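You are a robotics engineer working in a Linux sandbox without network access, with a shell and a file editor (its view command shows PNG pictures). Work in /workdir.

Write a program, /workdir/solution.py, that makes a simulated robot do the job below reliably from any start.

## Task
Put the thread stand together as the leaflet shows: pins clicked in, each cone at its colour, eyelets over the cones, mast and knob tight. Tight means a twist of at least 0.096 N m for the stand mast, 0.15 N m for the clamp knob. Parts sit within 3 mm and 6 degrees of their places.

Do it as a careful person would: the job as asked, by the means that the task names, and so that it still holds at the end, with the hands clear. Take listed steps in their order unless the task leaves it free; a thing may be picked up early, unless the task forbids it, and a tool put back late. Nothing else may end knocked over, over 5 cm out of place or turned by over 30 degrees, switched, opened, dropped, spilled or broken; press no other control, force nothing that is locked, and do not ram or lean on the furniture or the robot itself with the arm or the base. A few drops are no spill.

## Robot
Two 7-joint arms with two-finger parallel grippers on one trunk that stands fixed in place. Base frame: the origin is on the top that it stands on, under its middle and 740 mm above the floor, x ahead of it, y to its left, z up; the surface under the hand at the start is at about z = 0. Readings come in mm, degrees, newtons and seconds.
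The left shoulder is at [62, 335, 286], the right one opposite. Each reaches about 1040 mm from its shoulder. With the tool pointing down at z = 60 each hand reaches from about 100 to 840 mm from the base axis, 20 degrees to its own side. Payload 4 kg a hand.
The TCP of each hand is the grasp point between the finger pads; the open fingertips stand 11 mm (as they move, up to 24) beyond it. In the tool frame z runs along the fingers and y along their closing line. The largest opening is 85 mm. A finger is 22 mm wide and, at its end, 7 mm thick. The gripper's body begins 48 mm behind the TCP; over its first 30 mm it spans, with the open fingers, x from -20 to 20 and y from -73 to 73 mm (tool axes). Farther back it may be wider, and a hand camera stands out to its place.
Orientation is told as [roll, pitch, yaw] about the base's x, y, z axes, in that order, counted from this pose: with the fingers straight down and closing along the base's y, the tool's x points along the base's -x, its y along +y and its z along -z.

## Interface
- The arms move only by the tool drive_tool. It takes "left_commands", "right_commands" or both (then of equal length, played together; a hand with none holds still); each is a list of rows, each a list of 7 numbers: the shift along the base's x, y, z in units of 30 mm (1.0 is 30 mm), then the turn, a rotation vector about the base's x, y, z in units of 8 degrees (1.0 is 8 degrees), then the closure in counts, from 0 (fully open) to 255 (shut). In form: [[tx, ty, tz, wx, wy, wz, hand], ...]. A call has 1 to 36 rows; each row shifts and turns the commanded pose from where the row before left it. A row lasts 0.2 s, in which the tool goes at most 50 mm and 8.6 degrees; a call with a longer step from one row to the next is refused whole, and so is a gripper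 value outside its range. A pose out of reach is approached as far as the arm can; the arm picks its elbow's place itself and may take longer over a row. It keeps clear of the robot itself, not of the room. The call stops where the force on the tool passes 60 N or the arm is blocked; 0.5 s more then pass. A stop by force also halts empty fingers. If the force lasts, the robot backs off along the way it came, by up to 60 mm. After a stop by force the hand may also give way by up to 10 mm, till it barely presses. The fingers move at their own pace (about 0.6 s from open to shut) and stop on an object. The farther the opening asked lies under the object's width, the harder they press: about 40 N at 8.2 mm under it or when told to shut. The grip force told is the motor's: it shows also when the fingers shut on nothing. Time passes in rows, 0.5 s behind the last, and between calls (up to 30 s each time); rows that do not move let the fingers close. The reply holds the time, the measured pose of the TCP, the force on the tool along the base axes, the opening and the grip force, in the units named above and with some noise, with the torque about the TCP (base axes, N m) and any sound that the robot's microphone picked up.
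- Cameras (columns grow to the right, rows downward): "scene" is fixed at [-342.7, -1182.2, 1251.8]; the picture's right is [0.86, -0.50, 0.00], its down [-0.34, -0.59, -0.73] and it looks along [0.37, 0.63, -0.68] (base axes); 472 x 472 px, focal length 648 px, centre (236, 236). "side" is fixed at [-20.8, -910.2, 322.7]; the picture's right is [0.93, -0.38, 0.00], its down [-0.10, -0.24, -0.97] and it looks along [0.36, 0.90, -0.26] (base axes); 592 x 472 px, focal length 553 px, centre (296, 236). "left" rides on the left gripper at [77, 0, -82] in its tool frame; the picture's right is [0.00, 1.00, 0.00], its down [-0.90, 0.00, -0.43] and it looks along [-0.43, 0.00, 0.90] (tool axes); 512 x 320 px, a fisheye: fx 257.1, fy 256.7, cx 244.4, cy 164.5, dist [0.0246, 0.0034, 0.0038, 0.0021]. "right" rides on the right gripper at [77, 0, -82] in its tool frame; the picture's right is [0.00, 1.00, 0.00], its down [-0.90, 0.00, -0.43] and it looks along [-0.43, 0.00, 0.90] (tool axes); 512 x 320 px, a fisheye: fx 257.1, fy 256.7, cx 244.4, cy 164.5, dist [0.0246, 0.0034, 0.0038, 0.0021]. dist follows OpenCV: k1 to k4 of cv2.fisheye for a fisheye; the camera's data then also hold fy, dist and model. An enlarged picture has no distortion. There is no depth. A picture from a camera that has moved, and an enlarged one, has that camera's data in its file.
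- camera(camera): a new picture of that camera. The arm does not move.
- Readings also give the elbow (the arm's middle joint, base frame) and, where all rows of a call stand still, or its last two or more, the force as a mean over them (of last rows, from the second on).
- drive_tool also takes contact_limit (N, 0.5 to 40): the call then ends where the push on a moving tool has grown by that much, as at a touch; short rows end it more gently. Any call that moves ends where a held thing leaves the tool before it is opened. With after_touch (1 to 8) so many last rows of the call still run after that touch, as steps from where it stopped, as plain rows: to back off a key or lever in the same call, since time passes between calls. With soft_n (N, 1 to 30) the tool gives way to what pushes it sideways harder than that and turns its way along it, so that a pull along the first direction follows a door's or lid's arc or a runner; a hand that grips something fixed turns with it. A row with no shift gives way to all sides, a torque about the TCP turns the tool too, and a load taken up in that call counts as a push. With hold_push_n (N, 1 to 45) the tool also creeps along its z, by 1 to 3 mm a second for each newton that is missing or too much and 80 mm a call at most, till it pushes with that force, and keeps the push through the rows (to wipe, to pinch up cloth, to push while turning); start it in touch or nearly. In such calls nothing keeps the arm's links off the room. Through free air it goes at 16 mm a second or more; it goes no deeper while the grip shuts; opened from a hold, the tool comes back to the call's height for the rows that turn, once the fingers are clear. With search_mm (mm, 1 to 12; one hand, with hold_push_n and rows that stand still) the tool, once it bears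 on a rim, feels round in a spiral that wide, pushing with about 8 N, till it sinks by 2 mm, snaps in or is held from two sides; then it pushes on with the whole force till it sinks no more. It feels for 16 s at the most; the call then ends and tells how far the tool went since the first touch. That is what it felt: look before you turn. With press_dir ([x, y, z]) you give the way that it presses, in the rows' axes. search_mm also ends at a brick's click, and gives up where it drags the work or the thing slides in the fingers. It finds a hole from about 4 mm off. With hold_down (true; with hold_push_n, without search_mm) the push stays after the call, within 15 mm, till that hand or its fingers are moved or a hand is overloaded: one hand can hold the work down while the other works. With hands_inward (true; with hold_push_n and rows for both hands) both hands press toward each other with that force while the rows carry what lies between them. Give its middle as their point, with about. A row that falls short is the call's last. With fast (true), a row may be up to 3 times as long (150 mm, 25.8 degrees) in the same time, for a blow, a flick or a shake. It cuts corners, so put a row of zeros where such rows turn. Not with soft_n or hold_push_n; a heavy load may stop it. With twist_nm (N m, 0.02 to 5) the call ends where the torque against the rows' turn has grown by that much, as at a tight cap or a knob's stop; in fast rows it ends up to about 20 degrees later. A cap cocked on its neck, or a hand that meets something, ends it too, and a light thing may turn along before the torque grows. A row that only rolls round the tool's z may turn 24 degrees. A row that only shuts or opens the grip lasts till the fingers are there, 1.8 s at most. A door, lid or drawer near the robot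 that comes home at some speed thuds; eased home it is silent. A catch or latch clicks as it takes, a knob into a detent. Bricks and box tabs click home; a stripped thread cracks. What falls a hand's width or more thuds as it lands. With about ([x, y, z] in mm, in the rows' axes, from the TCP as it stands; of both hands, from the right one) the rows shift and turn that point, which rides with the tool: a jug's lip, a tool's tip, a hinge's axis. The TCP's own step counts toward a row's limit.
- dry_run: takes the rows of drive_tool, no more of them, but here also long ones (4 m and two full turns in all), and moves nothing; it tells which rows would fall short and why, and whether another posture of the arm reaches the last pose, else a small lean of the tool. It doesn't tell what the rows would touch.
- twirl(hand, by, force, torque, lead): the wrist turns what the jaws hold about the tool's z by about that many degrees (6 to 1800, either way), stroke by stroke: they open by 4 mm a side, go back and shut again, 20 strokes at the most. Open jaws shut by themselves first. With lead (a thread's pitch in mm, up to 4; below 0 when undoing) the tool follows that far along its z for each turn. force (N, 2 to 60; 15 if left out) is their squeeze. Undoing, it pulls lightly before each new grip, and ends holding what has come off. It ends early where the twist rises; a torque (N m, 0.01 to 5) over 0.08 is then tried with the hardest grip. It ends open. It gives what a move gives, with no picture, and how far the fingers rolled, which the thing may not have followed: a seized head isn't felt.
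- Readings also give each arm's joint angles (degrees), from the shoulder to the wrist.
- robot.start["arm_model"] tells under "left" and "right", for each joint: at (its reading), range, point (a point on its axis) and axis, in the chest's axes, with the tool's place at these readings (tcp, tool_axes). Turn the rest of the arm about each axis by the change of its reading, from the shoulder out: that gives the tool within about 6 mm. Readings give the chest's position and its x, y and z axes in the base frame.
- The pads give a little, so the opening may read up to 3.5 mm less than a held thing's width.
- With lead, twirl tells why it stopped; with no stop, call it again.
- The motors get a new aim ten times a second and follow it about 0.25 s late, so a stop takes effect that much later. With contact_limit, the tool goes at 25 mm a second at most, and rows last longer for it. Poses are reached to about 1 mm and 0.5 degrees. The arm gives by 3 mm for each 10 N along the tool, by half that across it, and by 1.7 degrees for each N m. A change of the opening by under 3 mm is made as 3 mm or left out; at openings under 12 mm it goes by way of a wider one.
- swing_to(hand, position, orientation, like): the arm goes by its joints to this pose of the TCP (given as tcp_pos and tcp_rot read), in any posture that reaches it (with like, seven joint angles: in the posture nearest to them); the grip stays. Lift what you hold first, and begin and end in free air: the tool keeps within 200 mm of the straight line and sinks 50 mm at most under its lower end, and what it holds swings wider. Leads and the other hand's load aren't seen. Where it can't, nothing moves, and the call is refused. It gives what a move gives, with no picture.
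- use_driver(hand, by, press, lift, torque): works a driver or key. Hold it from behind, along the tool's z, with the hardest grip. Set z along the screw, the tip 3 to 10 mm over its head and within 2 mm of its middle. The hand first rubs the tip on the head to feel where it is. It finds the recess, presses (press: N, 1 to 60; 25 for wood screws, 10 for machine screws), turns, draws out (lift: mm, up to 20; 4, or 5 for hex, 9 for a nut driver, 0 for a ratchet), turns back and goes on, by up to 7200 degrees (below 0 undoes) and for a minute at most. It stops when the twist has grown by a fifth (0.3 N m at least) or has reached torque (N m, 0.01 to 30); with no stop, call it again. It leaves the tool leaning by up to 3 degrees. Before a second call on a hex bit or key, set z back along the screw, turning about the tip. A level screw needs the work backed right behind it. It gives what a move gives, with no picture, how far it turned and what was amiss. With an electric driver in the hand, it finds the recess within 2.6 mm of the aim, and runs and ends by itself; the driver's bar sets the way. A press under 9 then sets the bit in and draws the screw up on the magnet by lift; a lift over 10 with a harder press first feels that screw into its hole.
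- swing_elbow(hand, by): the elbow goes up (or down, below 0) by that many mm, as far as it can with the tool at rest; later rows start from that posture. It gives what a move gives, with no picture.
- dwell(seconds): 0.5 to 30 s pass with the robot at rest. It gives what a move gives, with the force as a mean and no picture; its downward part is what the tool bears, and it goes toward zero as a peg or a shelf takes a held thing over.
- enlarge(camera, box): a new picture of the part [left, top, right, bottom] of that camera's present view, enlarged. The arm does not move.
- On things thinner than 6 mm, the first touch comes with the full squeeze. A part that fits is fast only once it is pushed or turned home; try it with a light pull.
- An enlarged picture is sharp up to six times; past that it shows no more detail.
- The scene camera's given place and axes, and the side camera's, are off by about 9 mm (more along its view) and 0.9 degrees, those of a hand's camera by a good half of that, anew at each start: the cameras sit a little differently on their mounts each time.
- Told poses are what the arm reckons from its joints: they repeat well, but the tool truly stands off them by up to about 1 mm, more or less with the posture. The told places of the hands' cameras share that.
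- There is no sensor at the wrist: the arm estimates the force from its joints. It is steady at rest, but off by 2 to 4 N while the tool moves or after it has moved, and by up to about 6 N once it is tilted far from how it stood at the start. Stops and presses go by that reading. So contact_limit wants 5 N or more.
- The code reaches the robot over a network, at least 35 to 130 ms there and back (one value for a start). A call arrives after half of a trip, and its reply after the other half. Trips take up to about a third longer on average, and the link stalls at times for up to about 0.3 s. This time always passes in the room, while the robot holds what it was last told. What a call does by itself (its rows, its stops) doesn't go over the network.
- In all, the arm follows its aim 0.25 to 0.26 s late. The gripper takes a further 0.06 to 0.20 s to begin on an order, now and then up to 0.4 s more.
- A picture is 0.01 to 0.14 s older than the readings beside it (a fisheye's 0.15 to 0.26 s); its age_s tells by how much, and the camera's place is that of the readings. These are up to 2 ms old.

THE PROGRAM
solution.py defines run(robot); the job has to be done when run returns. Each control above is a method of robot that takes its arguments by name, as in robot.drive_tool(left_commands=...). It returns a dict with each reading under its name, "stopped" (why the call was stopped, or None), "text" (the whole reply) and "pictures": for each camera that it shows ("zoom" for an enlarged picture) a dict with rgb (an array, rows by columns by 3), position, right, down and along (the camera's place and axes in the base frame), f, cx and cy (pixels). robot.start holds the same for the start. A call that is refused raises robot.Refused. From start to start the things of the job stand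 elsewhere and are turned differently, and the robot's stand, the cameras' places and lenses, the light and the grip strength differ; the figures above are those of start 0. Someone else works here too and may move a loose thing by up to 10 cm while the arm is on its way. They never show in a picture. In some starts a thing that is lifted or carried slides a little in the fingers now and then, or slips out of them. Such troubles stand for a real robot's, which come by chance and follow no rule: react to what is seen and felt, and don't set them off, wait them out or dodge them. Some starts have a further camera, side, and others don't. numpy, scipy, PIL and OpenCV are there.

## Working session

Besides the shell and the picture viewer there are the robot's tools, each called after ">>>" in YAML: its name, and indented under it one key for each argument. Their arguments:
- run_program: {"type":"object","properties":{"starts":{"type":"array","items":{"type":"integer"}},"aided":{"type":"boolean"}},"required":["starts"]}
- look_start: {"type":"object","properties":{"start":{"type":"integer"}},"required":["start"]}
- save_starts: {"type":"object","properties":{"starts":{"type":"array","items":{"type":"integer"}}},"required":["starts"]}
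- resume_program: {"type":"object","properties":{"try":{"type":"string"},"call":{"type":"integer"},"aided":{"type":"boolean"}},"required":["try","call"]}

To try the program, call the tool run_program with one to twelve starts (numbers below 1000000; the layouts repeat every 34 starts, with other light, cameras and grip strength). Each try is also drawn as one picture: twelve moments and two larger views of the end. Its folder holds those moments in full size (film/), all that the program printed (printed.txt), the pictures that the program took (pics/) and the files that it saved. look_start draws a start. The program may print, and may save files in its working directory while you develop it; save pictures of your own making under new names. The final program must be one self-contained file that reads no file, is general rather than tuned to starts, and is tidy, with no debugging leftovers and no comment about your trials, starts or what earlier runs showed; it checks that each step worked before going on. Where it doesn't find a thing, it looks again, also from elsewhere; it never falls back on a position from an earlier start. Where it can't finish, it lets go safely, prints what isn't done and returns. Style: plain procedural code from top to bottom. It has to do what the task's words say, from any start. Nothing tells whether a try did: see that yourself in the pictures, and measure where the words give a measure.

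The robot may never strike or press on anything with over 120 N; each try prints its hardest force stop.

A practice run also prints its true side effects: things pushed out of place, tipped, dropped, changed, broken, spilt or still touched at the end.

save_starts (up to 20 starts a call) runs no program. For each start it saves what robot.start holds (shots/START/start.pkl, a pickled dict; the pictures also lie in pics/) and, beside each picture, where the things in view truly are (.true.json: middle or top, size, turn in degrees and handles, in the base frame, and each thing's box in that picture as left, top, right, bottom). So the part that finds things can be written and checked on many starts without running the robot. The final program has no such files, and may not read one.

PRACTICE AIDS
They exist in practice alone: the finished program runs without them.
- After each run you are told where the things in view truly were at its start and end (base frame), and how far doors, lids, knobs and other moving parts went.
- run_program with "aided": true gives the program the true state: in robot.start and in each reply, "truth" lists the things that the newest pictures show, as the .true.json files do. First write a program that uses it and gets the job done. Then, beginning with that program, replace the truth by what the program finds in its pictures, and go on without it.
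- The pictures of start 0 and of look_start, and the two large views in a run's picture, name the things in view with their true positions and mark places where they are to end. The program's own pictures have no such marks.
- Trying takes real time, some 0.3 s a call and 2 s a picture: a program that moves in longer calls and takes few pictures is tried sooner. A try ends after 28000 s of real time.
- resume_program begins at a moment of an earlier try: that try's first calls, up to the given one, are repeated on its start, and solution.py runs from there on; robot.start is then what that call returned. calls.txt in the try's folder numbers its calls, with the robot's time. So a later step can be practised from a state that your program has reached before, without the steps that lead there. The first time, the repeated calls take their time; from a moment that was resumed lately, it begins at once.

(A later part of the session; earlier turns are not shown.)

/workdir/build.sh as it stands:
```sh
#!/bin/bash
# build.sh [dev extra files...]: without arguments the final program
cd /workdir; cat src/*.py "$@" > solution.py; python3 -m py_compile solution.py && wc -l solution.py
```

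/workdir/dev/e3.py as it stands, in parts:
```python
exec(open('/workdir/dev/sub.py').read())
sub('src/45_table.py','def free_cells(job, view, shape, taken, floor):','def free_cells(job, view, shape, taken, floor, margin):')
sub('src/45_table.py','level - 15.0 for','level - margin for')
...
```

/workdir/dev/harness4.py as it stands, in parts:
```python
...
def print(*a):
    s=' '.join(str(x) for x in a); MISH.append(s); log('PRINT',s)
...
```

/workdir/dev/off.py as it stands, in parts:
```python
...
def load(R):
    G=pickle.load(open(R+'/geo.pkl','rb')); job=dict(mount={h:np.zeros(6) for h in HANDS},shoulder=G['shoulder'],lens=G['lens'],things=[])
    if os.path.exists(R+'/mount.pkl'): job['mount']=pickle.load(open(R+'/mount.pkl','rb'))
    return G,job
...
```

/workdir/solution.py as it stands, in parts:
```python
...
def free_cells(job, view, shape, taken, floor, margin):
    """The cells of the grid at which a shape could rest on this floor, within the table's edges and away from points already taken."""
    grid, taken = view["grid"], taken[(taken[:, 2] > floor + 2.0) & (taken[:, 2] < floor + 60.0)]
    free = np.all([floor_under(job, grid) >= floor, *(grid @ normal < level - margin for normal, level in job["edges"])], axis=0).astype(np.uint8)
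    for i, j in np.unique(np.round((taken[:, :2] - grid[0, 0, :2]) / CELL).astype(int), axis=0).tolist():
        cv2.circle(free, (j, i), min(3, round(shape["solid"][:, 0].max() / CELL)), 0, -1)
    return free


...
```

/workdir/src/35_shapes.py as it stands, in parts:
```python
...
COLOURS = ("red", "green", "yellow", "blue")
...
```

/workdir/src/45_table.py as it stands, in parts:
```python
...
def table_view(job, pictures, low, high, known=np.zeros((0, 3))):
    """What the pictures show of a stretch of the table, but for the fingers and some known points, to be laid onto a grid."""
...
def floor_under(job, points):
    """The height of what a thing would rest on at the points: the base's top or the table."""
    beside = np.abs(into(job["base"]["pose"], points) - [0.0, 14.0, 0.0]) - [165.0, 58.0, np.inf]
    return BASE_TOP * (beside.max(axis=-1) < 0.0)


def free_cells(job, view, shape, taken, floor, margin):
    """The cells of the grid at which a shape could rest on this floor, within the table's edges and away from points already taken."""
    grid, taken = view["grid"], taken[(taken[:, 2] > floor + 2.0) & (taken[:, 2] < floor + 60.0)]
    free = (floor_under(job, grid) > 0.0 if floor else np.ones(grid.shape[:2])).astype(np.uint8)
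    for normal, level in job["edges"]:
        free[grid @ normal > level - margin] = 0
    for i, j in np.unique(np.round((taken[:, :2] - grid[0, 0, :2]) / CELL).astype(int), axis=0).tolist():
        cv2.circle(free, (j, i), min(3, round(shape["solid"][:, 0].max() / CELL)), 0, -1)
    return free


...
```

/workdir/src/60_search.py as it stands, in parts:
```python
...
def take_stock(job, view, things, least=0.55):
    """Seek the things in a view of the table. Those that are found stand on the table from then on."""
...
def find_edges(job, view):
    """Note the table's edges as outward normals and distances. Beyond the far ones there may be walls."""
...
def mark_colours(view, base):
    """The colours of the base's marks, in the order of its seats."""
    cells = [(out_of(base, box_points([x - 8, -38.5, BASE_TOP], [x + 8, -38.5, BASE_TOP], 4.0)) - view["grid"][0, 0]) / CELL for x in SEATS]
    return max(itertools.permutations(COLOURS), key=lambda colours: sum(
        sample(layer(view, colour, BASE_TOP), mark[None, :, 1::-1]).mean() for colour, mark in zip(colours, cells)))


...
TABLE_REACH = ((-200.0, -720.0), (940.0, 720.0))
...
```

```bash
cd /workdir && cat src/80_steps.py; cat dev/harness4.py dev/x8.py
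```

```text
def part_at(job, kind, seat):
    return next((thing for thing in seated(job, seat) if thing["kind"] == kind), None)


def take_part(job, kind, seat):
    """Get a part of a kind into a hand so that it can go to its seat, if need be by way of a better spot on the table.

    Gives that part, or the one that turns out to be at the seat already."""
    for _ in range(4):
        if job["base"]["on"] is None:
            find_again(job, job["base"])
        parts = [thing for thing in job["things"] if thing["kind"] == kind and thing["on"] != "stand"]
        for thing in parts:
            if thing["on"] in HANDS and plan_place(job, thing["on"], thing, thing["pose"], seat)[0]:
                return thing
            if thing["on"] in HANDS:
                put_down(job, thing["on"])
            if thing["on"] is None and (thing["pose"] is not None or all(part["on"] is None for part in parts)):
                find_again(job, thing, seat)
        if part_at(job, kind, seat):
            return part_at(job, kind, seat)
        for goal in (seat, None):
            plans = [(*plan(job, thing, goal), thing) for thing in parts if thing["on"]]
            _, hand, picking, placing, thing = min(plans, key=lambda entry: entry[0], default=[None] * 5)
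            if hand:
                break
        else:
            raise Mishap(f"no hand can take the {kind}")
        ease_arm(job, hand)
        make_room(job, hand, picking + placing)
        pick(job, hand, thing, picking)
        if goal is None:
            put_down(job, hand)
    raise Mishap(f"the {kind} cannot be brought to its seat")


def fetch(job, kind, seat):
    """Start a part of a kind into its seat. Gives the hand that still holds it (None if it was there before) and the part."""
    thing = part_at(job, kind, seat) or take_part(job, kind, seat)
    if thing["on"] == "stand":
        return None, thing
    hand = thing["on"]
    entry = bring_over(job, hand, thing, seat)
    job["heard"] = ""
    (thread_pad if kind == "pad" else thread_on)(job, hand, thing, entry)
    return hand, thing


def push_home(job, hand, lowest):
    """Press down in short pushes till a click is heard, the push is hard, or the tool is at its lowest. Tells of the click."""
    for _ in range(24):
        if "snap" in job["heard"] or job["now"][hand + "_force"][2] > 50.0 or tool_pose(job, hand)[0][2] < lowest:
            break
        nudge(job, hand, -3.0 * UP, step=1.0, contact_limit=30.0)
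    if "snap" in job["heard"]:
        nudge(job, hand, -1.5 * UP, step=1.0, contact_limit=30.0)
    return "snap" in job["heard"]


def click_pin(job, seat):
    """Push a pin in as it is held; if it does not click so, press on its top with the shut fingertips."""
    hand, pin = fetch(job, "pin", seat)
    if hand:
        pin["fast"] = push_home(job, hand, 55.0)
        let_go(job, hand, pin, seat)
    if pin.get("fast"):
        return
    home = out_of(job["base"]["pose"], np.r_[seat[:2], PIN_TOP + fingertip(0.0)])
    options = [[(home + rise * UP, tool_axes(yaw)) for rise in (9.0, 80.0)] for yaw in np.arange(0.0, 360.0, 15.0)]
    hand, poses = reach_in(job, HANDS, options, 0.0, [pin])
    job["heard"] = ""
    clicked = push_home(job, hand, poses[0][0][2] - 14.0)
    above_home = tool_pose(job, hand)[0][2] - poses[0][0][2] + 9.0
    lead(job, hand, [poses[-1]], step=15.0)
    pin["fast"] = clicked or abs(above_home) < 1.5
    if not pin["fast"] and above_home < 0.0:
        pin.update(pose=pose_of(job, pin), on=None)
    if not pin["fast"]:
        raise Mishap("the pin does not click in")


def stack_part(job, kind, seat):
    """Lower a pad, an insert or a cone along its pin, which may lean a little, and see that it has come to its seat."""
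    hand, thing = fetch(job, kind, seat)
    if not hand:
        return
    foot = out_of(job["base"]["pose"], seat + shortfall(thing, thing["pose"], seat) * UP)
    share = np.interp(foot[2], [0.0, PIN_TOP], [0.7, 0.0])
    way = (foot - out_of(aimed_pose(job, hand), thing["pose"][0])) * [share, share, 1.0]
    thing.update(on="stand", pose=upright(*seat))
    with contextlib.suppress(Mishap):
        nudge(job, hand, way, step=5.0, still=1, contact_limit=6.0)
        let_go(job, hand, thing, seat)
    confirm(job, hand, thing)


def hold_screw(job, kind, seat):
    """Have a screwed part on its thread and a hand squarely round it, taking it anew if need be. Gives the hand and the part."""
    hand, thing = fetch(job, kind, seat)
    grip, resting = grip_of(thing), seat + SCREWS[kind]["thread"] * UP
    if hand:
        nudge(job, hand, -6.0 * UP, step=1.0, contact_limit=6.0)
        slid = thing["pose"][0][2] - (grip["contact"] - grip["depth"] + fingertip(grip["width"]))
        if abs(level_pitch(thing["pose"])) < 2.0 and abs(slid) < 4.0:
            thing.update(on="stand", pose=upright(*resting))
            return hand, thing
        let_go(job, hand, thing, resting)
    if not thing.get("fast"):
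        thing["pose"] = upright(*resting)
    hand, _ = reach_in(job, HANDS, [way[:2] for way in pick_options(job, thing, 0.0)[0][1]], grip["open"], seated(job, seat))
    if not close_on(job, hand, thing):
        thing.update(pose=pose_of(job, thing), on=None)
        raise Mishap(f"the {kind} is not on its thread")
    return hand, thing


def twirl(job, hand, thing, by):
    screw = SCREWS[thing["kind"]]
    reply = call(job, "twirl", hand=hand, by=by, force=20, torque=screw["torque"] * (1.0 if by > 0 else 2.0), lead=math.copysign(screw["lead"], by))
    job["aim"][hand], job["closure"][hand] = None, closure_for(reply[hand + "_opening"])
    thing["turned"] = thing.get("turned", 0.0) + math.copysign(reply["fingers rolled"], by)
    return reply["stopped"] or ""


def screw_tight(job, hand, thing):
    """Turn a part till the twist has risen to its torque, and try again if that comes before the end of its thread."""
    screw, early = SCREWS[thing["kind"]], 0
    for _ in range(8):
        stopped = twirl(job, hand, thing, 900)
        early += "torque" in stopped
        if "torque" in stopped and (thing["turned"] > 330.0 * screw["thread"] / screw["lead"] or early == 3):
            thing["fast"] = True
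            return
        if stopped and "torque" not in stopped:
            break
    raise Mishap(f"the {thing['kind']} does not get tight")


def screw_mast(job, seat):
    hand, mast = hold_screw(job, "mast", seat)
    screw_tight(job, hand, mast)
    let_go(job, hand, mast, seat)


def measure_bar(job, hand, bar):
    """How far the guide bar is turned from its place over the cones, in degrees."""
    look_at(job, hand, job["base"], 6.0, 0.3)
    askew = heading(confirm(job, hand, bar)[1][:, 0])
    bar["pose"] = upright(*bar["pose"][0], askew)
    return askew


def lay_bar(job, seat):
    hand, bar = fetch(job, "bar", seat)
    if hand:
        nudge(job, hand, (out_of(job["base"]["pose"], seat)[2] - 1.0 - pose_of(job, bar)[0][2]) * UP, step=2.0, contact_limit=6.0)
        let_go(job, hand, bar, seat)
        measure_bar(job, hand, bar)


def fork_options(bar):
    """Ways to straddle an end of the guide bar with the fingers: for each the tool's pose at the bar and drawn back."""
    options = []
    for end, pitch in itertools.product((-1, 1), (-50.0, -45.0, -55.0, -40.0, -60.0)):
        axes = bar[1] @ tool_axes(90.0 + 90.0 * end, pitch)
        pose = (out_of(bar, np.array([80.0 * end, -41.9, -7.0])) - axes @ [11.0, 0.0, fingertip(FORK)], axes)
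        options.append([pose, shifted(pose, 45.0 * UP - 20.0 * axes[:, 2])])
    return options


def clamp_bar(job, seat):
    """Tighten the knob while the other hand keeps the guide bar from turning with it, and see that the bar is square."""
    hand, knob = hold_screw(job, "knob", seat)
    bar, helper = part_at(job, "bar", seat), other(hand)
    job["shunned"][hand].append(tool_pose(job, hand))
    _, poses = reach_in(job, [helper], fork_options(pose_of(job, bar)), FORK + 24.0, seated(job, seat))
    set_opening(job, helper, FORK)
    if knob.get("fast"):
        twirl(job, hand, knob, -90)
    was, bar["pose"] = pose_of(job, bar), upright(*bar["pose"][0], bar.get("allowance", 0.0))
    poses = [joined(pose_of(job, bar), relative(was, pose)) for pose in poses]
    lead(job, helper, poses[:1], step=2.0, still=2, contact_limit=8.0)
    screw_tight(job, hand, knob)
    set_opening(job, helper, FORK + 24.0)
    lead(job, helper, poses[1:], step=10.0)
    let_go(job, hand, knob, seat)
    make_room(job, hand, [tool_pose(job, hand)])
    askew = measure_bar(job, hand, bar)
    bar["allowance"] = float(np.clip(bar.get("allowance", 0.0) - askew, -4.0, 4.0))
    bar["tries"] = bar.get("tries", 0) + 1
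    if abs(askew) > 0.7 + 0.4 * bar["tries"]:
        raise Mishap(f"the guide bar is {askew:.1f} degrees askew")


def steps(job):
    """The leaflet's steps in their order: what each is called, what does it and with which arguments."""
    marks = list(zip(job["colours"], SEATS))
    return ([(f"the pin at the {colour} mark", click_pin, [np.array([x, 0, 5.0])]) for colour, x in marks]
            + [(f"the {kind} at the {colour} mark", stack_part, [kind, np.array([x, 0, z])])
               for kind, z in (("pad", BASE_TOP), ("insert", 29.0)) for colour, x in marks]
            + [(f"the {colour} cone", stack_part, [colour + " cone", np.array([x, 0, 29.0])]) for colour, x in marks]
            + [(f"the {name}", action, [np.array([0, 56.0, z])])
               for name, action, z in (("mast", screw_mast, BASE_TOP), ("guide bar", lay_bar, 220.0), ("knob", clamp_bar, 230.0))])


def new_job(robot):
    start = robot.start
    kinds = ["base", "leaflet", "rack", "bar", *(colour + " cone" for colour in COLOURS), *["pad"] * 4, *["insert"] * 4, "knob", *["pin"] * 4, "mast"]
    things = [{"kind": kind, "on": None, "pose": None} for kind in kinds]
    job = {"robot": robot, "now": start, "things": things, "base": things[0], "edges": [], "walls": [], "heard": "", "overviews": 0,
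           "aim": {hand: None for hand in HANDS}, "closure": {hand: 0.0 for hand in HANDS}, "shunned": {hand: [] for hand in HANDS},
           "mount": {hand: np.zeros(6) for hand in HANDS}, "shoulder": {}, "mirror": {}, "lens": {}}
    for hand in HANDS:
        points = start["arm_model"][hand]["point"]
        job["shoulder"][hand] = np.array([*points[0][:2], points[1][2]]) + start["chest position"]
        job["mirror"][hand] = np.where(np.arange(7) % 2, 1.0, -np.sign(start["arm_model"][hand]["axis"][0][2]))
        job["lens"][hand] = take_picture(job, hand)
    return job


def loosen_grips(job):
    """Open fingers that carry nothing but are still shut, so that they take nothing along."""
    for hand in HANDS:
        if not held_by(job, hand) and (job["now"][hand + "_gripper_force"] > 1.0 or job["now"][hand + "_opening"] < 20.0):
            set_opening(job, hand, min(85.0, job["now"][hand + "_opening"] + 20.0))


def attempt(job, name, action, arguments, tries=8):
    """Do a step, and go on from where it stands when something goes wrong. Tells whether it is done."""
    job["shunned"] = {hand: [] for hand in HANDS}
    for _ in range(tries):
        try:
            loosen_grips(job)
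            action(job, *arguments)
            return True
        except Mishap as mishap:
            print(f"{name}: {mishap}")
    return False


def park(job, hand):
    """Put down whatever is still held and take the hand well clear."""
    if held_by(job, hand):
        put_down(job, hand)
    home = from_polar(job, hand, 0.0, 290.0, 780.0)
    make_room(job, hand, [home])
    travel(job, hand, home)


def run(robot):
    job = new_job(robot)
    raise_hands(job)
    if not any(attempt(job, "the first look", survey, [variant], 1) for variant in range(3)):
        print("not done: any of it, for the parts were not found")
        return
    work = steps(job)
    while work and attempt(job, *work[0]):
        work.pop(0)
    for hand in HANDS:
        attempt(job, "clearing the hands", park, [hand], 3)
    if work:
        print("not done:", ", ".join(name for name, _, _ in work))


FORK = 12.8
SCREWS = {"mast": {"thread": 4.6, "lead": 1.25, "torque": 0.15}, "knob": {"thread": 5.3, "lead": 1.0, "torque": 0.23}}


import sys,pickle,time,traceback
A=np.array; np.set_printoptions(suppress=True,precision=1,linewidth=200)
_run=run; J={}; N=[0]; CALLS=[0]; MISH=[]; _print=print
def print(*a):
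    s=' '.join(str(x) for x in a); MISH.append(s); log('PRINT',s)
def log(*a): _print(f"[{CALLS[0]} {J['job']['now']['t'] if J else 0:.0f}]",*a,file=LOG)
def st(job,h):
    r=job['now']; return f"{h[0]} {A(r[h+'_tcp_pos'])} {A(r[h+'_tcp_rot'])} F{A(r[h+'_force'])} op {r[h+'_opening']}/{r[h+'_gripper_force']} q{[int(x) for x in r[h+'_joint angles']]}"
_call=call
def call(job,control,**k):
    J['job']=job; r=_call(job,control,**k); CALLS[0]+=1
    extra=[l for l in r['text'].split('\n') if l.startswith(('heard','stopped','the ','fingers','strokes')) or 'reach' in l or 'short' in l]
    h=k.get('hand') or ('left' if 'left_commands' in k else 'right')
    if control not in('camera','enlarge') and (extra or 'contact_limit' in k or control!='drive_tool'): log('  ',control[:5],st(job,h),[e[:95] for e in extra])
    if r.get('truth'): J['truth']=r['truth']
    return r
def dump(job,pic,shape,pose,tag,screens=()):
    cam=camera_of(pic,job['mount'][pic['hand']]); e=visible_edges(pic,cam,shape,pose,screens); im=pic['rgb'].copy()
    for u,v in project(cam,out_of(pose,e[:,:3])): cv2.circle(im,(int(round(u*8)),int(round(v*8))),7,(0,255,0),-1,cv2.LINE_AA,3)
    cv2.imwrite(f'o{CALLS[0]:03d}_{tag}.jpg',im[...,::-1],[1,80])
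def kind_of(shape): return next((k for k,s in SHAPES.items() if s is shape),'ring').split()[-1]
def slim(p): return {k:v for k,v in p.items() if k!='slopes'}
def tilt(p): return math.degrees(math.acos(np.clip(p[1][2,2],-1,1)))
_fit=fit_on_table
def fit_on_table(job,pictures,shape,pose,width,screens=()):
    p2,s=_fit(job,pictures,shape,pose,width,screens)
    if len(pictures)==1 and not J.get('quiet'):
        log('fit',kind_of(shape),p2[0],f'{heading(p2[1][:,0]):.1f} d',p2[0]-pose[0],f'share {s:.2f}'); dump(job,pictures[0],shape,p2,kind_of(shape),screens)
    return p2,s
_free=fit_freely
def fit_freely(job,pictures,shape,pose,width,screens=()):
    q=J.get('quiet'); J['quiet']=True; p2,s=_free(job,pictures,shape,pose,width,screens); J['quiet']=q
    if not q:
        log('free',kind_of(shape),p2[0],f'{heading(p2[1][:,0]):.1f} tilt {tilt(p2):.1f} d',p2[0]-pose[0],f'share {s:.2f}'); dump(job,pictures[0],shape,p2,'free',screens)
        pickle.dump(dict(P=[slim(p) for p in pictures],mount=job['mount'],kind=next(k for k,v in SHAPES.items() if v is shape),pose=pose,screens=screens),open(f'free{CALLS[0]:03d}.pkl','wb'))
    return p2,s
_spot=spot
def spot(job,view,kind,taken,fallen=False):
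    J['quiet']=True; t0=time.process_time(); p,s=_spot(job,view,kind,taken,fallen); J['quiet']=False
    log('SPOTF' if fallen else 'spot',kind,None if p is None else (p[0],round(heading(p[1][:,0])),round(tilt(p))),f'{s:.2f} cpu {time.process_time()-t0:.0f}')
    if fallen and p is not None and len(view['pictures'])<4: dump(job,view['pictures'][0],SHAPES[kind],p,'spot')
    return p,s
_view=table_view
def table_view(job,pictures,low,high,known=np.zeros((0,3))):
    pickle.dump(dict(P=[slim(p) for p in pictures],mount=job['mount'],low=low,high=high,known=known,things=job['things'],shoulder=job['shoulder']),open(f'view{CALLS[0]:03d}.pkl','wb')); return _view(job,pictures,low,high,known)
_mount=fit_mount
def fit_mount(job,hand,pictures,base):
    J['quiet']=True; r=_mount(job,hand,pictures,base); J['quiet']=False; log('mount',hand,len(pictures),job['mount'][hand],r[0][0],f'{r[1]:.2f}'); return r
TN={'pad':'felt pad','insert':'cone insert','bar':'guide bar','cone':'thread cone','pin':'spool pin','mast':'mast','knob':'knob'}
_held=fit_held
def fit_held(job,pic,kind,grip):
    g,s=_held(job,pic,kind,grip); P=joined(pic['tool'],g); dump(job,pic,SHAPES[kind],P,'held')
    pickle.dump(dict(pic=slim(pic),mount=job['mount'],kind=kind,grip=grip),open(f'held{CALLS[0]:03d}.pkl','wb'))
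    c=out_of(P,A([0,-25.75,5]) if kind=='bar' else A([0,0,SHAPES[kind]['blocks'][0,5]/2])); tr=''
    T=[t for t in J.get('truth',[]) if TN[kind.split()[-1]] in t['name']]
    if T:
        t=min(T,key=lambda t:np.linalg.norm(t['centre']-c)); tr=f"true off {(t['centre']-c)@pic['tool'][1]} tilt {t['tilt']}"
    log('held',kind,g[0],'d',g[0]-grip[0],f'tilt {tilt(P):.1f} share {s:.2f}',tr); return g,s
def stilt(tool,g): return math.degrees(math.asin((tool[1]@g[1])[:,2]@unit(np.cross(tool[1][:,1],UP))))
_hpad=fit_held_pad
def fit_held_pad(job,pic,grip):
    g,s=_hpad(job,pic,grip); P=joined(pic['tool'],g); dump(job,pic,SHAPES['pad'],(P[0],P[1]*[1,(pic['opening']+.3)/58,1]),'held')
    pickle.dump(dict(pic=slim(pic),mount=job['mount'],kind='pad',grip=grip),open(f'held{CALLS[0]:03d}.pkl','wb'))
    c=out_of(P,4.5*UP); tr=''; T=[t for t in J.get('truth',[]) if 'felt' in t['name']]; J['share']=s
    if T:
        t=min(T,key=lambda t:np.linalg.norm(t['centre']-c)); tr=f"true off {(t['centre']-c)@pic['tool'][1]} tilt {t['tilt']}"
    log('held pad',g[0],'d',g[0]-grip[0],f"tilt {stilt(pic['tool'],g):.1f} share {s:.2f} op {pic['opening']}",tr); return g,s
_pick=pick
def pick(job,hand,thing,poses):
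    log('PICK',thing['kind'],hand,thing['pose'][0],'yaw,pitch',A(tool_angles(poses[0][1])[:2])); _pick(job,hand,thing,poses); log('  picked',st(job,hand))
_plan=plan
def plan(job,thing,seat):
    t0=time.process_time(); r=_plan(job,thing,seat); log('plan',thing['kind'],'table' if seat is None else 'seat',f'{r[0]:.1f}',r[1],f'cpu {time.process_time()-t0:.0f}'); return r
_bring=bring_over
def bring_over(job,hand,thing,seat):
    r=_bring(job,hand,thing,seat); log('  over',r[0]); return r
_put=put_down
def put_down(job,hand):
    log('PUT DOWN',hand); _put(job,hand)
_again=find_again
def find_again(job,thing,seat=None):
    log('FIND AGAIN',thing['kind']); _again(job,thing,seat); log('  found',thing['on'],thing['pose'][0],round(tilt(thing['pose'])))
_bar=measure_bar
def measure_bar(job,hand,bar):
    a=_bar(job,hand,bar); T={t['name']:t for t in J.get('truth',[])}
    log('BAR askew',round(a,2),[(n,t.get('turn'),t.get('tilt')) for n,t in T.items() if 'guide' in n or 'base' in n]); return a
_attempt=attempt
def attempt(job,name,action,arguments,tries=8):
    log('=====',name); pickle.dump(dict({k:v for k,v in job.items() if k!='robot'},now={k:v for k,v in job['now'].items() if k not in('pictures','truth')},step=name),open(f'job{CALLS[0]:03d}.pkl','wb')); return _attempt(job,name,action,arguments,tries)
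def run(robot):
    global LOG
    LOG=open('log.txt','w',buffering=1); t0=time.time()
    try: (dev_run if 'dev_run' in globals() else _run)(robot)
    except Exception: log(traceback.format_exc()); MISH.append(traceback.format_exc()[-300:])
    _print('; '.join(MISH)[:500],f'real {time.time()-t0:.0f}')
_tp=thread_pad
def thread_pad(job,hand,pad,entry):
    m=pad.get('misses',0); y=pad['pose'][0][1]
    try: _tp(job,hand,pad,entry); log('PADTRY',hand,m,f"y {y:.1f} ok share {J['share']:.2f}",st(job,hand)[:60])
    except Mishap as e: log('PADTRY',hand,m,f'y {y:.1f} MISS',e); raise
_ease=ease_grip
def ease_grip(job,hand):
    c=CALLS[0]; _ease(job,hand); log('  ease',CALLS[0]-c,job['now'][hand+'_opening'],job['now'][hand+'_gripper_force'])


RNG=[None]; DROP={'pin':.3,'pad':.2,'insert':.3,'cone':.3,'mast':.6,'bar':.7,'knob':.7}; _travel=travel; _bring2=bring_over; WANT=[False]
def bring_over(job,hand,thing,seat):
    WANT[0]=not thing.get('dropped') and RNG[0].random()<DROP[thing['kind'].split()[-1]]; thing['dropped']=True
    return _bring2(job,hand,thing,seat)
def travel(job,hand,goal):
    t=held_by(job,hand)
    if t and WANT[0]:
        WANT[0]=False; job['aim'][hand]=None; poses=next(routes(job,hand,goal),None)
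        if poses:
            n=int(len(poses)*RNG[0].uniform(0,1.)); keep=job['closure'][hand]; rows=rows_for(job,hand,poses[:n+4])[:30]; rows=[list(r) for r in rows]+[[0.]*6+[keep] for _ in range(5)]
            for r in rows[min(n,29):]: r[6]=closure_for(job['now'][hand+'_opening']+14)
            call(job,'drive_tool',**{hand+'_commands':rows}); job['aim'][hand]=None
            drive(job,hand,[],still=2) if False else None
            job['closure'][hand]=closure_for(job['now'][hand+'_opening']+14); drive(job,hand,[],still=3); job['closure'][hand]=keep
            log('DROP',t['kind'],pose_of(job,t)[0]); check_hold(job,hand,drive(job,hand,[],still=4))
    return _travel(job,hand,goal)
def dev_run(robot):
    RNG[0]=np.random.default_rng(int(abs(robot.start['left_tcp_pos'][0])*10)+SEED)
    job=new_job(robot); raise_hands(job); any(attempt(job,'look',survey,[v],1) for v in range(3)); bad=[]
    for w in steps(job):
        x=w[2][-1][0]
        if x in bad: continue
        if not attempt(job,*w):
            MISH.insert(0,'FAILED '+w[0]); log('FAILED',w[0]); bad.append(x)
            for h in HANDS: attempt(job,'clear',park,[h],2)
    for h in HANDS: attempt(job,'clear',park,[h],3)
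    MISH[:]=[m for m in MISH if m.startswith('FAILED')]
SEED=0
```

```bash
cd /workdir && python3 - <<'E'
import re
p='src/45_table.py'; s=open(p).read()
old="    free = np.all([floor_under(job, grid) >= floor, *(grid @ normal < level - margin for normal, level in job[\"edges\"])], axis=0).astype(np.uint8)\n"
new="""    free = (floor_under(job, grid) > 0.0 if floor else np.ones(grid.shape[:2])).astype(np.uint8)
    for normal, level in job["edges"]:
        free[grid @ normal > level - margin] = 0
"""
assert old in s
open(p,'w').write(s.replace(old,new))
E
cat dev/t4.py; cat dev/off.py | head -50; ls runs | tail -30
```

```text
exec(open('/workdir/dev/off.py').read())
NAME={'pad':'felt pad','insert':'cone insert','bar':'guide bar','base':'stand base'}
ims=[]
for R in RUNS:
    G,job=load(R); P=[p for p in G['D'] if p['tag']=='survey']; t0=time.time(); out=[]
    v=table_view(job,P,(-200,-720),(940,720)); taken=np.vstack([ring(r,0,40)+c for r in (15,30,45) for c in ([0,0,0],[60,330,0],[60,-330,0])]); found=[]
    for kind,n in (('base',1),('leaflet',1),('rack',1),('bar',1),*[(c+' cone',1) for c in COLOURS],('pad',4),('insert',4),('knob',1)):
        sc=[]
        for k in range(n):
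            p2,s=spot(job,v,kind,taken); sh=SHAPES[kind]
            found.append((kind,p2)); taken=np.vstack([taken,out_of(p2,sh['solid'])])
            c=out_of(p2,A({'bar':[0,-25.75,0],'base':[0,14,0]}.get(kind,[0,0,0.]))); TT=[A(t['centre']) for t in G['truth'] if t['name']==NAME.get(kind,'thread cone' if 'cone' in kind else 'spool pin' if kind=='rack' else '')]
            e=min([np.linalg.norm((c-t)[:2]) for t in TT],default=-1); sc.append(f'{s:.2f}/{e:.0f}')
        out.append(f"{kind[:4]} {' '.join(sc)} [{spot(job,v,kind,taken)[1]:.2f}]")
    F=dict(found); print(R[-7:],' | '.join(out),round(time.time()-t0,1)); print('      leaf',F['leaflet'][0],round(heading(F['leaflet'][1][:,0]),1),'in rack',into(F['rack'],F['leaflet'][0]),'rack',F['rack'][0],round(heading(F['rack'][1][:,0]),1),'knob',F['knob'][0])
    for i in (2,6):
        im=P[i]['rgb'].copy()
        for kind,p in found: overlay(job,P[i],SHAPES[kind],p,im)
        ims.append(im)
mont(ims,4,scale=0.8)
import glob,pickle,time,sys,os
for f in sorted(glob.glob('/workdir/src/*.py')): exec(compile(open(f).read(),f,'exec'))
A=np.array; np.set_printoptions(suppress=True,precision=2,linewidth=200)
def up(x,y,z=0,yaw=0): return (A([x,y,z],float),turn([0,0,yaw]))
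RUNS=sorted(glob.glob('/workdir/runs/019_*'))
def load(R):
    G=pickle.load(open(R+'/geo.pkl','rb')); job=dict(mount={h:np.zeros(6) for h in HANDS},shoulder=G['shoulder'],lens=G['lens'],things=[])
    if os.path.exists(R+'/mount.pkl'): job['mount']=pickle.load(open(R+'/mount.pkl','rb'))
    return G,job
def tbase(G):
    t=[t for t in G['truth'] if t['name']=='stand base'][0]; R=turn([0,0,t['yaw']]); return (A([*t['centre'][:2],0])-14*R[:,1],R)
def overlay(job,pic,shape,pose,im=None,col=(0,255,0)):
    cam=camera_of(pic,job['mount'][pic['hand']]); e=visible_edges(pic,cam,shape,pose,()); im=pic['rgb'].copy() if im is None else im
    for u,v in project(cam,out_of(pose,e[:,:3])): cv2.circle(im,(int(round(u*8)),int(round(v*8))),5,col,-1,cv2.LINE_AA,3)
    return im
def mont(ims,cols,path='/workdir/tmp/m.png',scale=1):
    ims=[np.dstack([i]*3) if i.ndim==2 else i for i in ims]; ims=[np.clip(i*255,0,255).astype(np.uint8) if i.dtype!=np.uint8 else i for i in ims]
    ims+=[ims[0]*0]*(-len(ims)%cols); M=np.vstack([np.hstack(ims[k:k+cols]) for k in range(0,len(ims),cols)])
    cv2.imwrite(path,cv2.resize(M,None,fx=scale,fy=scale,interpolation=cv2.INTER_AREA)[...,::-1])
029_start8
030_start8
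031_start10
031_start12
031_start2
031_start23
031_start3
031_start30
031_start4
031_start8
032_start1
032_start10
032_start11
032_start12
032_start2
032_start30
032_start4
032_start6
032_start7
032_start8
033_start14
033_start17
033_start18
033_start19
033_start20
033_start24
033_start25
033_start26
033_start27
033_start28
```

```bash
cd /workdir && ls runs/032_start2/view* runs/033_start14/ && cat > dev/s1.py <<'E'
exec(open('/workdir/dev/off.py').read())
for R in sys.argv[1:]:
    fs=sorted(glob.glob(f'/workdir/runs/{R}/view*.pkl'))
    V=pickle.load(open(fs[0],'rb')); V2=pickle.load(open(fs[1],'rb'))
    kinds = ["base", "leaflet", "rack", "bar", *(colour + " cone" for colour in COLOURS), *["pad"] * 4, *["insert"] * 4, "knob", *["pin"] * 4, "mast"]
    things = [{"kind": kind, "on": None, "pose": None} for kind in kinds]
    job=dict(things=things,base=things[0],edges=[],walls=[],mount=V['mount'],shoulder=V['shoulder'])
    t0=time.time()
    view=table_view(job,V['P'],*TABLE_REACH); find_edges(job,view); take_stock(job,view,things[:3],0.1)
    print(R,[(t['kind'],t['on']) for t in things[:3]],[(n,round(l)) for n,l in job['edges']])
    job['mount']=V2['mount']; view=table_view(job,V2['P'],*TABLE_REACH); find_edges(job,view)
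    take_stock(job, view, [thing for thing in job["things"] if thing["kind"] not in ("pin", "mast")])
    print([t['kind'] for t in things[:17] if t['on'] is None], mark_colours(view,things[0]['pose']),round(time.time()-t0))
E
python3 dev/s1.py 032_start2 032_start10
```

```text
runs/032_start2/view034.pkl
runs/032_start2/view083.pkl
runs/032_start2/view332.pkl
runs/032_start2/view366.pkl
runs/032_start2/view376.pkl

runs/033_start14/:
calls.txt
film
film.png
job008.pkl
log.txt
pics
printed.txt
solution.py
view034.pkl
032_start2 [('base', 'table'), ('leaflet', 'table'), ('rack', 'table')] [(array([0., 1., 0.]), 716), (array([-1.,  0.,  0.]), 76), (array([-0., -1.,  0.]), 564), (array([ 1., -0.,  0.]), 800)]
[] ('red', 'green', 'yellow', 'blue') 20
032_start10 [('base', 'table'), ('leaflet', 'table'), ('rack', 'table')] [(array([0., 1., 0.]), 540), (array([-1.,  0.,  0.]), 60), (array([-0., -1.,  0.]), 720), (array([ 1., -0.,  0.]), 812)]
['pad'] ('red', 'green', 'yellow', 'blue') 19
```

```bash
cd /workdir && ./build.sh && (python3 -m pyflakes solution.py || python3 -m pylint -E solution.py || echo nolint) 2>&1 | head; ./build.sh dev/harness4.py dev/x8.py
```

```text
1812 solution.py
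python3.13: No module named pyflakes
python3.13: No module named pylint
nolint
1947 solution.py
```

>>> run_program:
  starts: [14,17,18,19,20,24]
  aided: true

```text
start 14: the program ran to its end; ended at 1272 s after 731 calls; force stops 0; side effects: none; picture: runs/034_start14/film.png
truly, at the start (base frame, mm): stand base middle [234.0, -19.0, 17.0], turned 41.0 degrees; felt pad middle [204.0, -382.0, 5.0], turned -75.0 degrees; cone insert middle [128.0, 188.0, 22.0], turned -6.0 degrees; thread cone middle [480.0, 468.0, 54.0], turned 163.0 degrees; felt pad middle [437.0, -413.0, 5.0], turned -89.0 degrees; cone insert middle [203.0, 319.0, 22.0], turned -159.0 degrees; thread cone middle [364.0, 241.0, 54.0], turned 22.0 degrees; felt pad middle [242.0, -282.0, 5.0], turned 161.0 degrees; cone insert middle [252.0, 190.0, 22.0], turned -32.0 degrees; thread cone middle [259.0, 421.0, 54.0], turned -109.0 degrees; felt pad middle [407.0, -278.0, 5.0], turned -91.0 degrees; cone insert middle [246.0, 253.0, 22.0], turned 146.0 degrees; thread cone middle [347.0, 339.0, 54.0], turned -105.0 degrees; guide bar middle [485.0, -40.0, 5.0], turned -89.0 degrees; spool pin middle [495.0, -210.0, 56.0], turned 0.0 degrees; spool pin middle [495.0, -255.0, 56.0], turned 0.0 degrees
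truly, at the end (base frame, mm): stand base middle [234.0, -19.0, 17.0], turned 41.0 degrees; felt pad middle [273.0, -4.0, 25.0], turned -21.0 degrees; cone insert middle [213.0, -174.0, 15.0], turned 39.0 degrees; thread cone middle [154.0, -109.0, 83.0], turned 68.0 degrees; felt pad middle [334.0, 48.0, 25.0], turned 134.0 degrees; cone insert middle [274.0, -3.0, 51.0], turned 165.0 degrees; thread cone middle [215.0, -57.0, 83.0], turned -57.0 degrees; felt pad middle [213.0, -56.0, 25.0], turned 142.0 degrees; cone insert middle [153.0, -108.0, 51.0], turned -129.0 degrees; thread cone middle [275.0, -2.0, 83.0], turned -143.0 degrees; felt pad middle [152.0, -108.0, 25.0], turned -34.0 degrees; cone insert middle [214.0, -56.0, 51.0], turned 112.0 degrees; thread cone middle [347.0, 339.0, 54.0], turned -105.0 degrees; guide bar middle [485.0, -40.0, 5.0], turned -89.0 degrees; spool pin middle [152.0, -108.0, 55.0], turned -19.0 degrees; spool pin middle [213.0, -56.0, 55.0], turned -19.0 degrees
FAILED the mast; FAILED the insert at the blue mark real 1323

start 17: the program ran to its end; ended at 1760 s after 925 calls; force stops 0; side effects: none; picture: runs/034_start17/film.png
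truly, at the start (base frame, mm): stand base middle [319.0, 59.0, 17.0], turned -92.0 degrees; felt pad middle [172.0, 10.0, 5.0], turned 95.0 degrees; cone insert middle [478.0, 275.0, 22.0], turned -111.0 degrees; thread cone middle [287.0, 613.0, 54.0], turned 138.0 degrees; felt pad middle [395.0, -372.0, 5.0], turned -145.0 degrees; cone insert middle [398.0, 496.0, 22.0], turned -140.0 degrees; thread cone middle [353.0, 314.0, 54.0], turned 73.0 degrees; felt pad middle [612.0, -218.0, 5.0], turned -25.0 degrees; cone insert middle [212.0, 477.0, 22.0], turned 45.0 degrees; thread cone middle [339.0, 412.0, 54.0], turned 7.0 degrees; felt pad middle [416.0, -168.0, 5.0], turned -43.0 degrees; cone insert middle [119.0, 239.0, 22.0], turned -1.0 degrees; thread cone middle [473.0, 421.0, 54.0], turned 22.0 degrees; guide bar middle [477.0, 89.0, 5.0], turned -97.0 degrees; spool pin middle [495.0, -110.0, 56.0], turned 0.0 degrees; spool pin middle [495.0, -155.0, 56.0], turned 0.0 degrees
truly, at the end (base frame, mm): stand base middle [319.0, 59.0, 17.0], turned -92.0 degrees; felt pad middle [300.0, -60.0, 25.0], turned 62.0 degrees; cone insert middle [309.0, 178.0, 51.0], turned 140.0 degrees; thread cone middle [309.0, 178.0, 83.0], turned -2.0 degrees; felt pad middle [306.0, 99.0, 25.0], turned -71.0 degrees; thread cone middle [306.0, 99.0, 83.0], turned 41.0 degrees; felt pad middle [303.0, 19.0, 25.0], turned 77.0 degrees; cone insert middle [303.0, 18.0, 51.0], turned -62.0 degrees; thread cone middle [303.0, 19.0, 83.0], turned -120.0 degrees; felt pad middle [309.0, 178.0, 25.0], turned -10.0 degrees; cone insert middle [300.0, -60.0, 51.0], turned 71.0 degrees; thread cone middle [300.0, -62.0, 83.0], turned -55.0 degrees; guide bar middle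 [477.0, 89.0, 5.0], turned -97.0 degrees; spool pin middle [309.0, 179.0, 55.0], turned -32.0 degrees; spool pin middle [306.0, 99.0, 55.0], turned -32.0 degrees; spool pin middle [303.0, 19.0, 55.0], turned -32.0 degrees
FAILED the mast real 2133

start 18: the program ran to its end; ended at 2458 s after 1162 calls; force stops 0; side effects: none; picture: runs/034_start18/film.png
truly, at the start (base frame, mm): stand base middle [274.0, -15.0, 17.0], turned 121.0 degrees; felt pad middle [308.0, -268.0, 5.0], turned 10.0 degrees; cone insert middle [344.0, 361.0, 22.0], turned 110.0 degrees; thread cone middle [558.0, 415.0, 54.0], turned 67.0 degrees; felt pad middle [581.0, -368.0, 5.0], turned -36.0 degrees; cone insert middle [391.0, 250.0, 22.0], turned -105.0 degrees; thread cone middle [468.0, 185.0, 54.0], turned 147.0 degrees; felt pad middle [404.0, -309.0, 5.0], turned 61.0 degrees; cone insert middle [255.0, 226.0, 22.0], turned -37.0 degrees; thread cone middle [345.0, 450.0, 54.0], turned -33.0 degrees; felt pad middle [366.0, -420.0, 5.0], turned 119.0 degrees; cone insert middle [589.0, 301.0, 22.0], turned -138.0 degrees; thread cone middle [470.0, 366.0, 54.0], turned -89.0 degrees; guide bar middle [483.0, -29.0, 5.0], turned -90.0 degrees; spool pin middle [495.0, -210.0, 56.0], turned 0.0 degrees; spool pin middle [495.0, -255.0, 56.0], turned 0.0 degrees
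truly, at the end (base frame, mm): stand base middle [274.0, -15.0, 17.0], turned 121.0 degrees; felt pad middle [308.0, -268.0, 5.0], turned 10.0 degrees; cone insert middle [344.0, 361.0, 22.0], turned 110.0 degrees; thread cone middle [347.0, -111.0, 83.0], turned -6.0 degrees; felt pad middle [581.0, -368.0, 5.0], turned -36.0 degrees; thread cone middle [468.0, 185.0, 54.0], turned 147.0 degrees; felt pad middle [348.0, -111.0, 25.0], turned 90.0 degrees; cone insert middle [255.0, 226.0, 22.0], turned -37.0 degrees; thread cone middle [264.0, 26.0, 83.0], turned -122.0 degrees; felt pad middle [265.0, 27.0, 25.0], turned -174.0 degrees; cone insert middle [347.0, -111.0, 51.0], turned 177.0 degrees; thread cone middle [470.0, 366.0, 54.0], turned -89.0 degrees; guide bar middle [483.0, -29.0, 5.0], turned -90.0 degrees; spool pin middle [265.0, 26.0, 55.0], turned 4.0 degrees; spool pin middle [347.0, -111.0, 55.0], turned -59.0 degrees; spool pin middle [409.0, -60.0, 4.0], turned -156.0 degrees
FAILED the mast; FAILED the pin at the blue mark; FAILED the pin at the green mark real 2722

start 19: the program ran to its end; ended at 6175 s after 3200 calls; force stops 0; side effects: pressed on wally+ with the arm or base; picture: runs/034_start19/film.png
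truly, at the start (base frame, mm): stand base middle [292.0, 83.0, 17.0], turned -89.0 degrees; felt pad middle [389.0, -409.0, 5.0], turned 151.0 degrees; cone insert middle [172.0, 58.0, 22.0], turned -122.0 degrees; thread cone middle [295.0, 467.0, 54.0], turned 79.0 degrees; felt pad middle [105.0, -196.0, 5.0], turned -129.0 degrees; cone insert middle [380.0, 479.0, 22.0], turned -23.0 degrees; thread cone middle [410.0, 279.0, 54.0], turned 6.0 degrees; felt pad middle [343.0, -161.0, 5.0], turned 22.0 degrees; cone insert middle [132.0, 247.0, 22.0], turned -28.0 degrees; thread cone middle [159.0, 493.0, 54.0], turned 180.0 degrees; felt pad middle [532.0, -341.0, 5.0], turned 103.0 degrees; cone insert middle [433.0, 412.0, 22.0], turned 100.0 degrees; thread cone middle [324.0, 325.0, 54.0], turned -25.0 degrees; guide bar middle [414.0, 100.0, 5.0], turned -90.0 degrees; spool pin middle [445.0, -110.0, 56.0], turned 0.0 degrees; spool pin middle [445.0, -155.0, 56.0], turned 0.0 degrees
truly, at the end (base frame, mm): stand base middle [292.0, 83.0, 17.0], turned -89.0 degrees; felt pad middle [277.0, 122.0, 25.0], turned -149.0 degrees; cone insert middle [275.0, 201.0, 51.0], turned -47.0 degrees; thread cone middle [274.0, 201.0, 114.0], turned 21.0 degrees; felt pad middle [105.0, -196.0, 5.0], turned -129.0 degrees; cone insert middle [154.0, 361.0, 15.0], turned 116.0 degrees; thread cone middle [410.0, 279.0, 54.0], turned 6.0 degrees; felt pad middle [281.0, -38.0, 25.0], turned 11.0 degrees; cone insert middle [274.0, 201.0, 95.0], turned -170.0 degrees; thread cone middle [159.0, 493.0, 54.0], turned 180.0 degrees; felt pad middle [275.0, 202.0, 25.0], turned 162.0 degrees; cone insert middle [366.0, 305.0, 15.0], turned -66.0 degrees; thread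 cone middle [324.0, 325.0, 54.0], turned -25.0 degrees; guide bar middle [414.0, 100.0, 5.0], turned -90.0 degrees; spool pin middle [474.0, 40.0, 4.0], turned 42.0 degrees; spool pin middle [274.0, 201.0, 55.0], turned 60.0 degrees
FAILED the mast; FAILED the red cone; FAILED the insert at the blue mark; FAILED the insert at the green mark; FAILED the pin at the yellow mark real 6421

start 20: the program ran to its end; ended at 4895 s after 2488 calls; force stops 0; side effects: none; picture: runs/034_start20/film.png
truly, at the start (base frame, mm): stand base middle [285.0, 30.0, 17.0], turned -90.0 degrees; felt pad middle [526.0, -304.0, 5.0], turned 41.0 degrees; cone insert middle [513.0, 443.0, 22.0], turned -11.0 degrees; thread cone middle [368.0, 459.0, 54.0], turned 88.0 degrees; felt pad middle [376.0, -262.0, 5.0], turned 81.0 degrees; cone insert middle [166.0, 345.0, 22.0], turned 66.0 degrees; thread cone middle [413.0, 249.0, 54.0], turned 170.0 degrees; felt pad middle [282.0, -318.0, 5.0], turned -153.0 degrees; cone insert middle [86.0, 47.0, 22.0], turned 21.0 degrees; thread cone middle [289.0, 378.0, 54.0], turned -5.0 degrees; felt pad middle [170.0, -178.0, 5.0], turned 133.0 degrees; cone insert middle [146.0, -47.0, 22.0], turned -28.0 degrees; thread cone middle [486.0, 337.0, 54.0], turned 108.0 degrees; guide bar middle [401.0, 38.0, 5.0], turned -89.0 degrees; spool pin middle [445.0, -160.0, 56.0], turned 0.0 degrees; spool pin middle [445.0, -205.0, 56.0], turned 0.0 degrees
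truly, at the end (base frame, mm): stand base middle [284.0, 30.0, 17.0], turned -90.0 degrees; felt pad middle [271.0, 150.0, 25.0], turned 94.0 degrees; thread cone middle [270.0, 148.0, 83.0], turned 13.0 degrees; felt pad middle [271.0, 70.0, 25.0], turned 139.0 degrees; cone insert middle [339.0, -153.0, 15.0], turned -119.0 degrees; thread cone middle [269.0, 72.0, 83.0], turned 115.0 degrees; felt pad middle [298.0, 24.0, 36.0], turned -58.0 degrees; cone insert middle [268.0, -12.0, 52.0], turned -85.0 degrees; thread cone middle [262.0, -16.0, 88.0], turned -145.0 degrees; felt pad middle [270.0, -10.0, 24.0], turned 165.0 degrees; thread cone middle [486.0, 337.0, 54.0], turned 108.0 degrees; guide bar middle [406.0, 38.0, 5.0], turned -87.0 degrees; spool pin middle [270.0, 150.0, 55.0], turned -30.0 degrees; spool pin middle [270.0, 70.0, 55.0], turned -30.0 degrees; spool pin middle [269.0, -11.0, 55.0], turned -29.0 degrees; spool pin middle [631.0, -410.0, 4.0], turned -96.0 degrees
FAILED the mast; FAILED the yellow cone; FAILED the pin at the blue mark real 7228

start 24: the program ran to its end; ended at 9204 s after 3859 calls; force stops 0; side effects: none; picture: runs/034_start24/film.png
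truly, at the start (base frame, mm): stand base middle [252.0, 47.0, 17.0], turned -88.0 degrees; felt pad middle [296.0, -196.0, 5.0], turned -159.0 degrees; cone insert middle [194.0, 287.0, 22.0], turned 114.0 degrees; thread cone middle [521.0, 569.0, 54.0], turned 133.0 degrees; felt pad middle [384.0, -52.0, 5.0], turned -100.0 degrees; cone insert middle [272.0, 268.0, 22.0], turned 116.0 degrees; thread cone middle [438.0, 339.0, 54.0], turned -11.0 degrees; felt pad middle [423.0, -268.0, 5.0], turned 129.0 degrees; cone insert middle [269.0, 348.0, 22.0], turned 103.0 degrees; thread cone middle [271.0, 474.0, 54.0], turned 103.0 degrees; felt pad middle [598.0, -238.0, 5.0], turned 122.0 degrees; cone insert middle [353.0, 613.0, 22.0], turned 177.0 degrees; thread cone middle [351.0, 333.0, 54.0], turned 33.0 degrees; guide bar middle [464.0, 150.0, 5.0], turned -90.0 degrees; spool pin middle [495.0, -60.0, 56.0], turned 0.0 degrees; spool pin middle [495.0, -105.0, 56.0], turned 0.0 degrees
truly, at the end (base frame, mm): stand base middle [253.0, 47.0, 17.0], turned -88.0 degrees; felt pad middle [239.0, 7.0, 25.0], turned -110.0 degrees; cone insert middle [240.0, 6.0, 51.0], turned -173.0 degrees; thread cone middle [236.0, 165.0, 83.0], turned -12.0 degrees; felt pad middle [237.0, 86.0, 24.0], turned -93.0 degrees; cone insert middle [238.0, 86.0, 60.0], turned 99.0 degrees; thread cone middle [238.0, 84.0, 92.0], turned -69.0 degrees; felt pad middle [238.0, 87.0, 33.0], turned 41.0 degrees; cone insert middle [381.0, 58.0, 15.0], turned -162.0 degrees; thread cone middle [241.0, 5.0, 83.0], turned 14.0 degrees; felt pad middle [235.0, 166.0, 25.0], turned -178.0 degrees; cone insert middle [235.0, 166.0, 51.0], turned 90.0 degrees; thread cone middle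 [351.0, 333.0, 54.0], turned 33.0 degrees; guide bar middle [464.0, 150.0, 5.0], turned -90.0 degrees; spool pin middle [235.0, 166.0, 55.0], turned 46.0 degrees; spool pin middle [237.0, 86.0, 55.0], turned 29.0 degrees
FAILED the mast; FAILED the pad at the blue mark real 9173
```

```bash
cd /workdir; for s in 14 17; do echo "--- $s"; grep -E "DROP|PRINT|FAILED|found|PUT DOWN" runs/034_start$s/log.txt | cut -c1-130 | awk '{k=$0; sub(/^\[[0-9 ]*\] */,"",k); if(k==p){n++}else{if(n)print "   x"n+1; n=0; print $0}; p=k} END{if(n)print "   x"n+1}'; done
```

```text
--- 14
[266 425] PRINT the pad at the green mark: the pad slipped out of the left hand
[277 445]   found table [ 237.3 -284.7    0. ] 0
[327 539] DROP pad [ 313.9 -176.6  122.6]
[330 543] PRINT the pad at the yellow mark: the pad slipped out of the right hand
[339 555]   found table [ 306.6 -235.2    0. ] 0
[420 692] DROP insert [176.3 -42.5 129.1]
[422 696] PRINT the insert at the red mark: the insert slipped out of the right hand
[451 751]   found table [210.9 104.4   0. ] 0
[552 916] DROP insert [253.6 122.3 120.1]
[554 920] PRINT the insert at the blue mark: the insert slipped out of the right hand
[580 972]   found table [246.  275.1  18.4] 99
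[592 998] PUT DOWN right
[592 998] PRINT the insert at the blue mark: there is no place to put the insert down
[592 998] PUT DOWN right
[592 998] PRINT the insert at the blue mark: there is no place to put the insert down
[592 998] PUT DOWN right
[592 998] PRINT the insert at the blue mark: there is no place to put the insert down
[592 998] PUT DOWN right
[592 998] PRINT the insert at the blue mark: there is no place to put the insert down
[592 998] PUT DOWN right
[592 998] PRINT the insert at the blue mark: there is no place to put the insert down
[592 998] PUT DOWN right
[592 998] PRINT the insert at the blue mark: there is no place to put the insert down
[592 998] PUT DOWN right
[592 998] PRINT the insert at the blue mark: there is no place to put the insert down
[592 998] FAILED the insert at the blue mark
[597 1012] PUT DOWN right
[597 1012] PRINT clear: there is no place to put the insert down
[597 1012] PUT DOWN right
[597 1012] PRINT clear: there is no place to put the insert down
[687 1171] PRINT the mast: the insert slipped out of the right hand
[701 1193] DROP mast [ 523.2 -253.6  135.7]
[703 1197] PRINT the mast: the mast slipped out of the right hand
[721 1246]   found table [ 521.6 -332.3   31.5] 97
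[721 1246] PRINT the mast: no hand can take the mast
   x6
[721 1246] FAILED the mast
--- 17
[242 363] PRINT the pad at the red mark: the pad is not where it was
[251 377]   found table [ 353.5 -149.9    0. ] 0
[514 819] DROP red cone [369.  467.  165.9]
[516 823] PRINT the red cone: the red cone slipped out of the left hand
[537 862]   found table [350.5 572.8  28. ] 95
[549 888] PUT DOWN left
[571 945]   found table [448.6 570.7   0. ] 0
[636 1070] DROP yellow cone [304.   19.9 172.1]
[638 1074] PRINT the yellow cone: the yellow cone slipped out of the left hand
[650 1093]   found table [360. -36.  20.] 0
[712 1216] DROP mast [362.   56.5 172.3]
[714 1220] PRINT the mast: the mast slipped out of the right hand
[917 1745]   found table [  81.5 -438.    31.5] 97
[917 1745] PRINT the mast: no hand can take the mast
   x7
[917 1745] FAILED the mast
```

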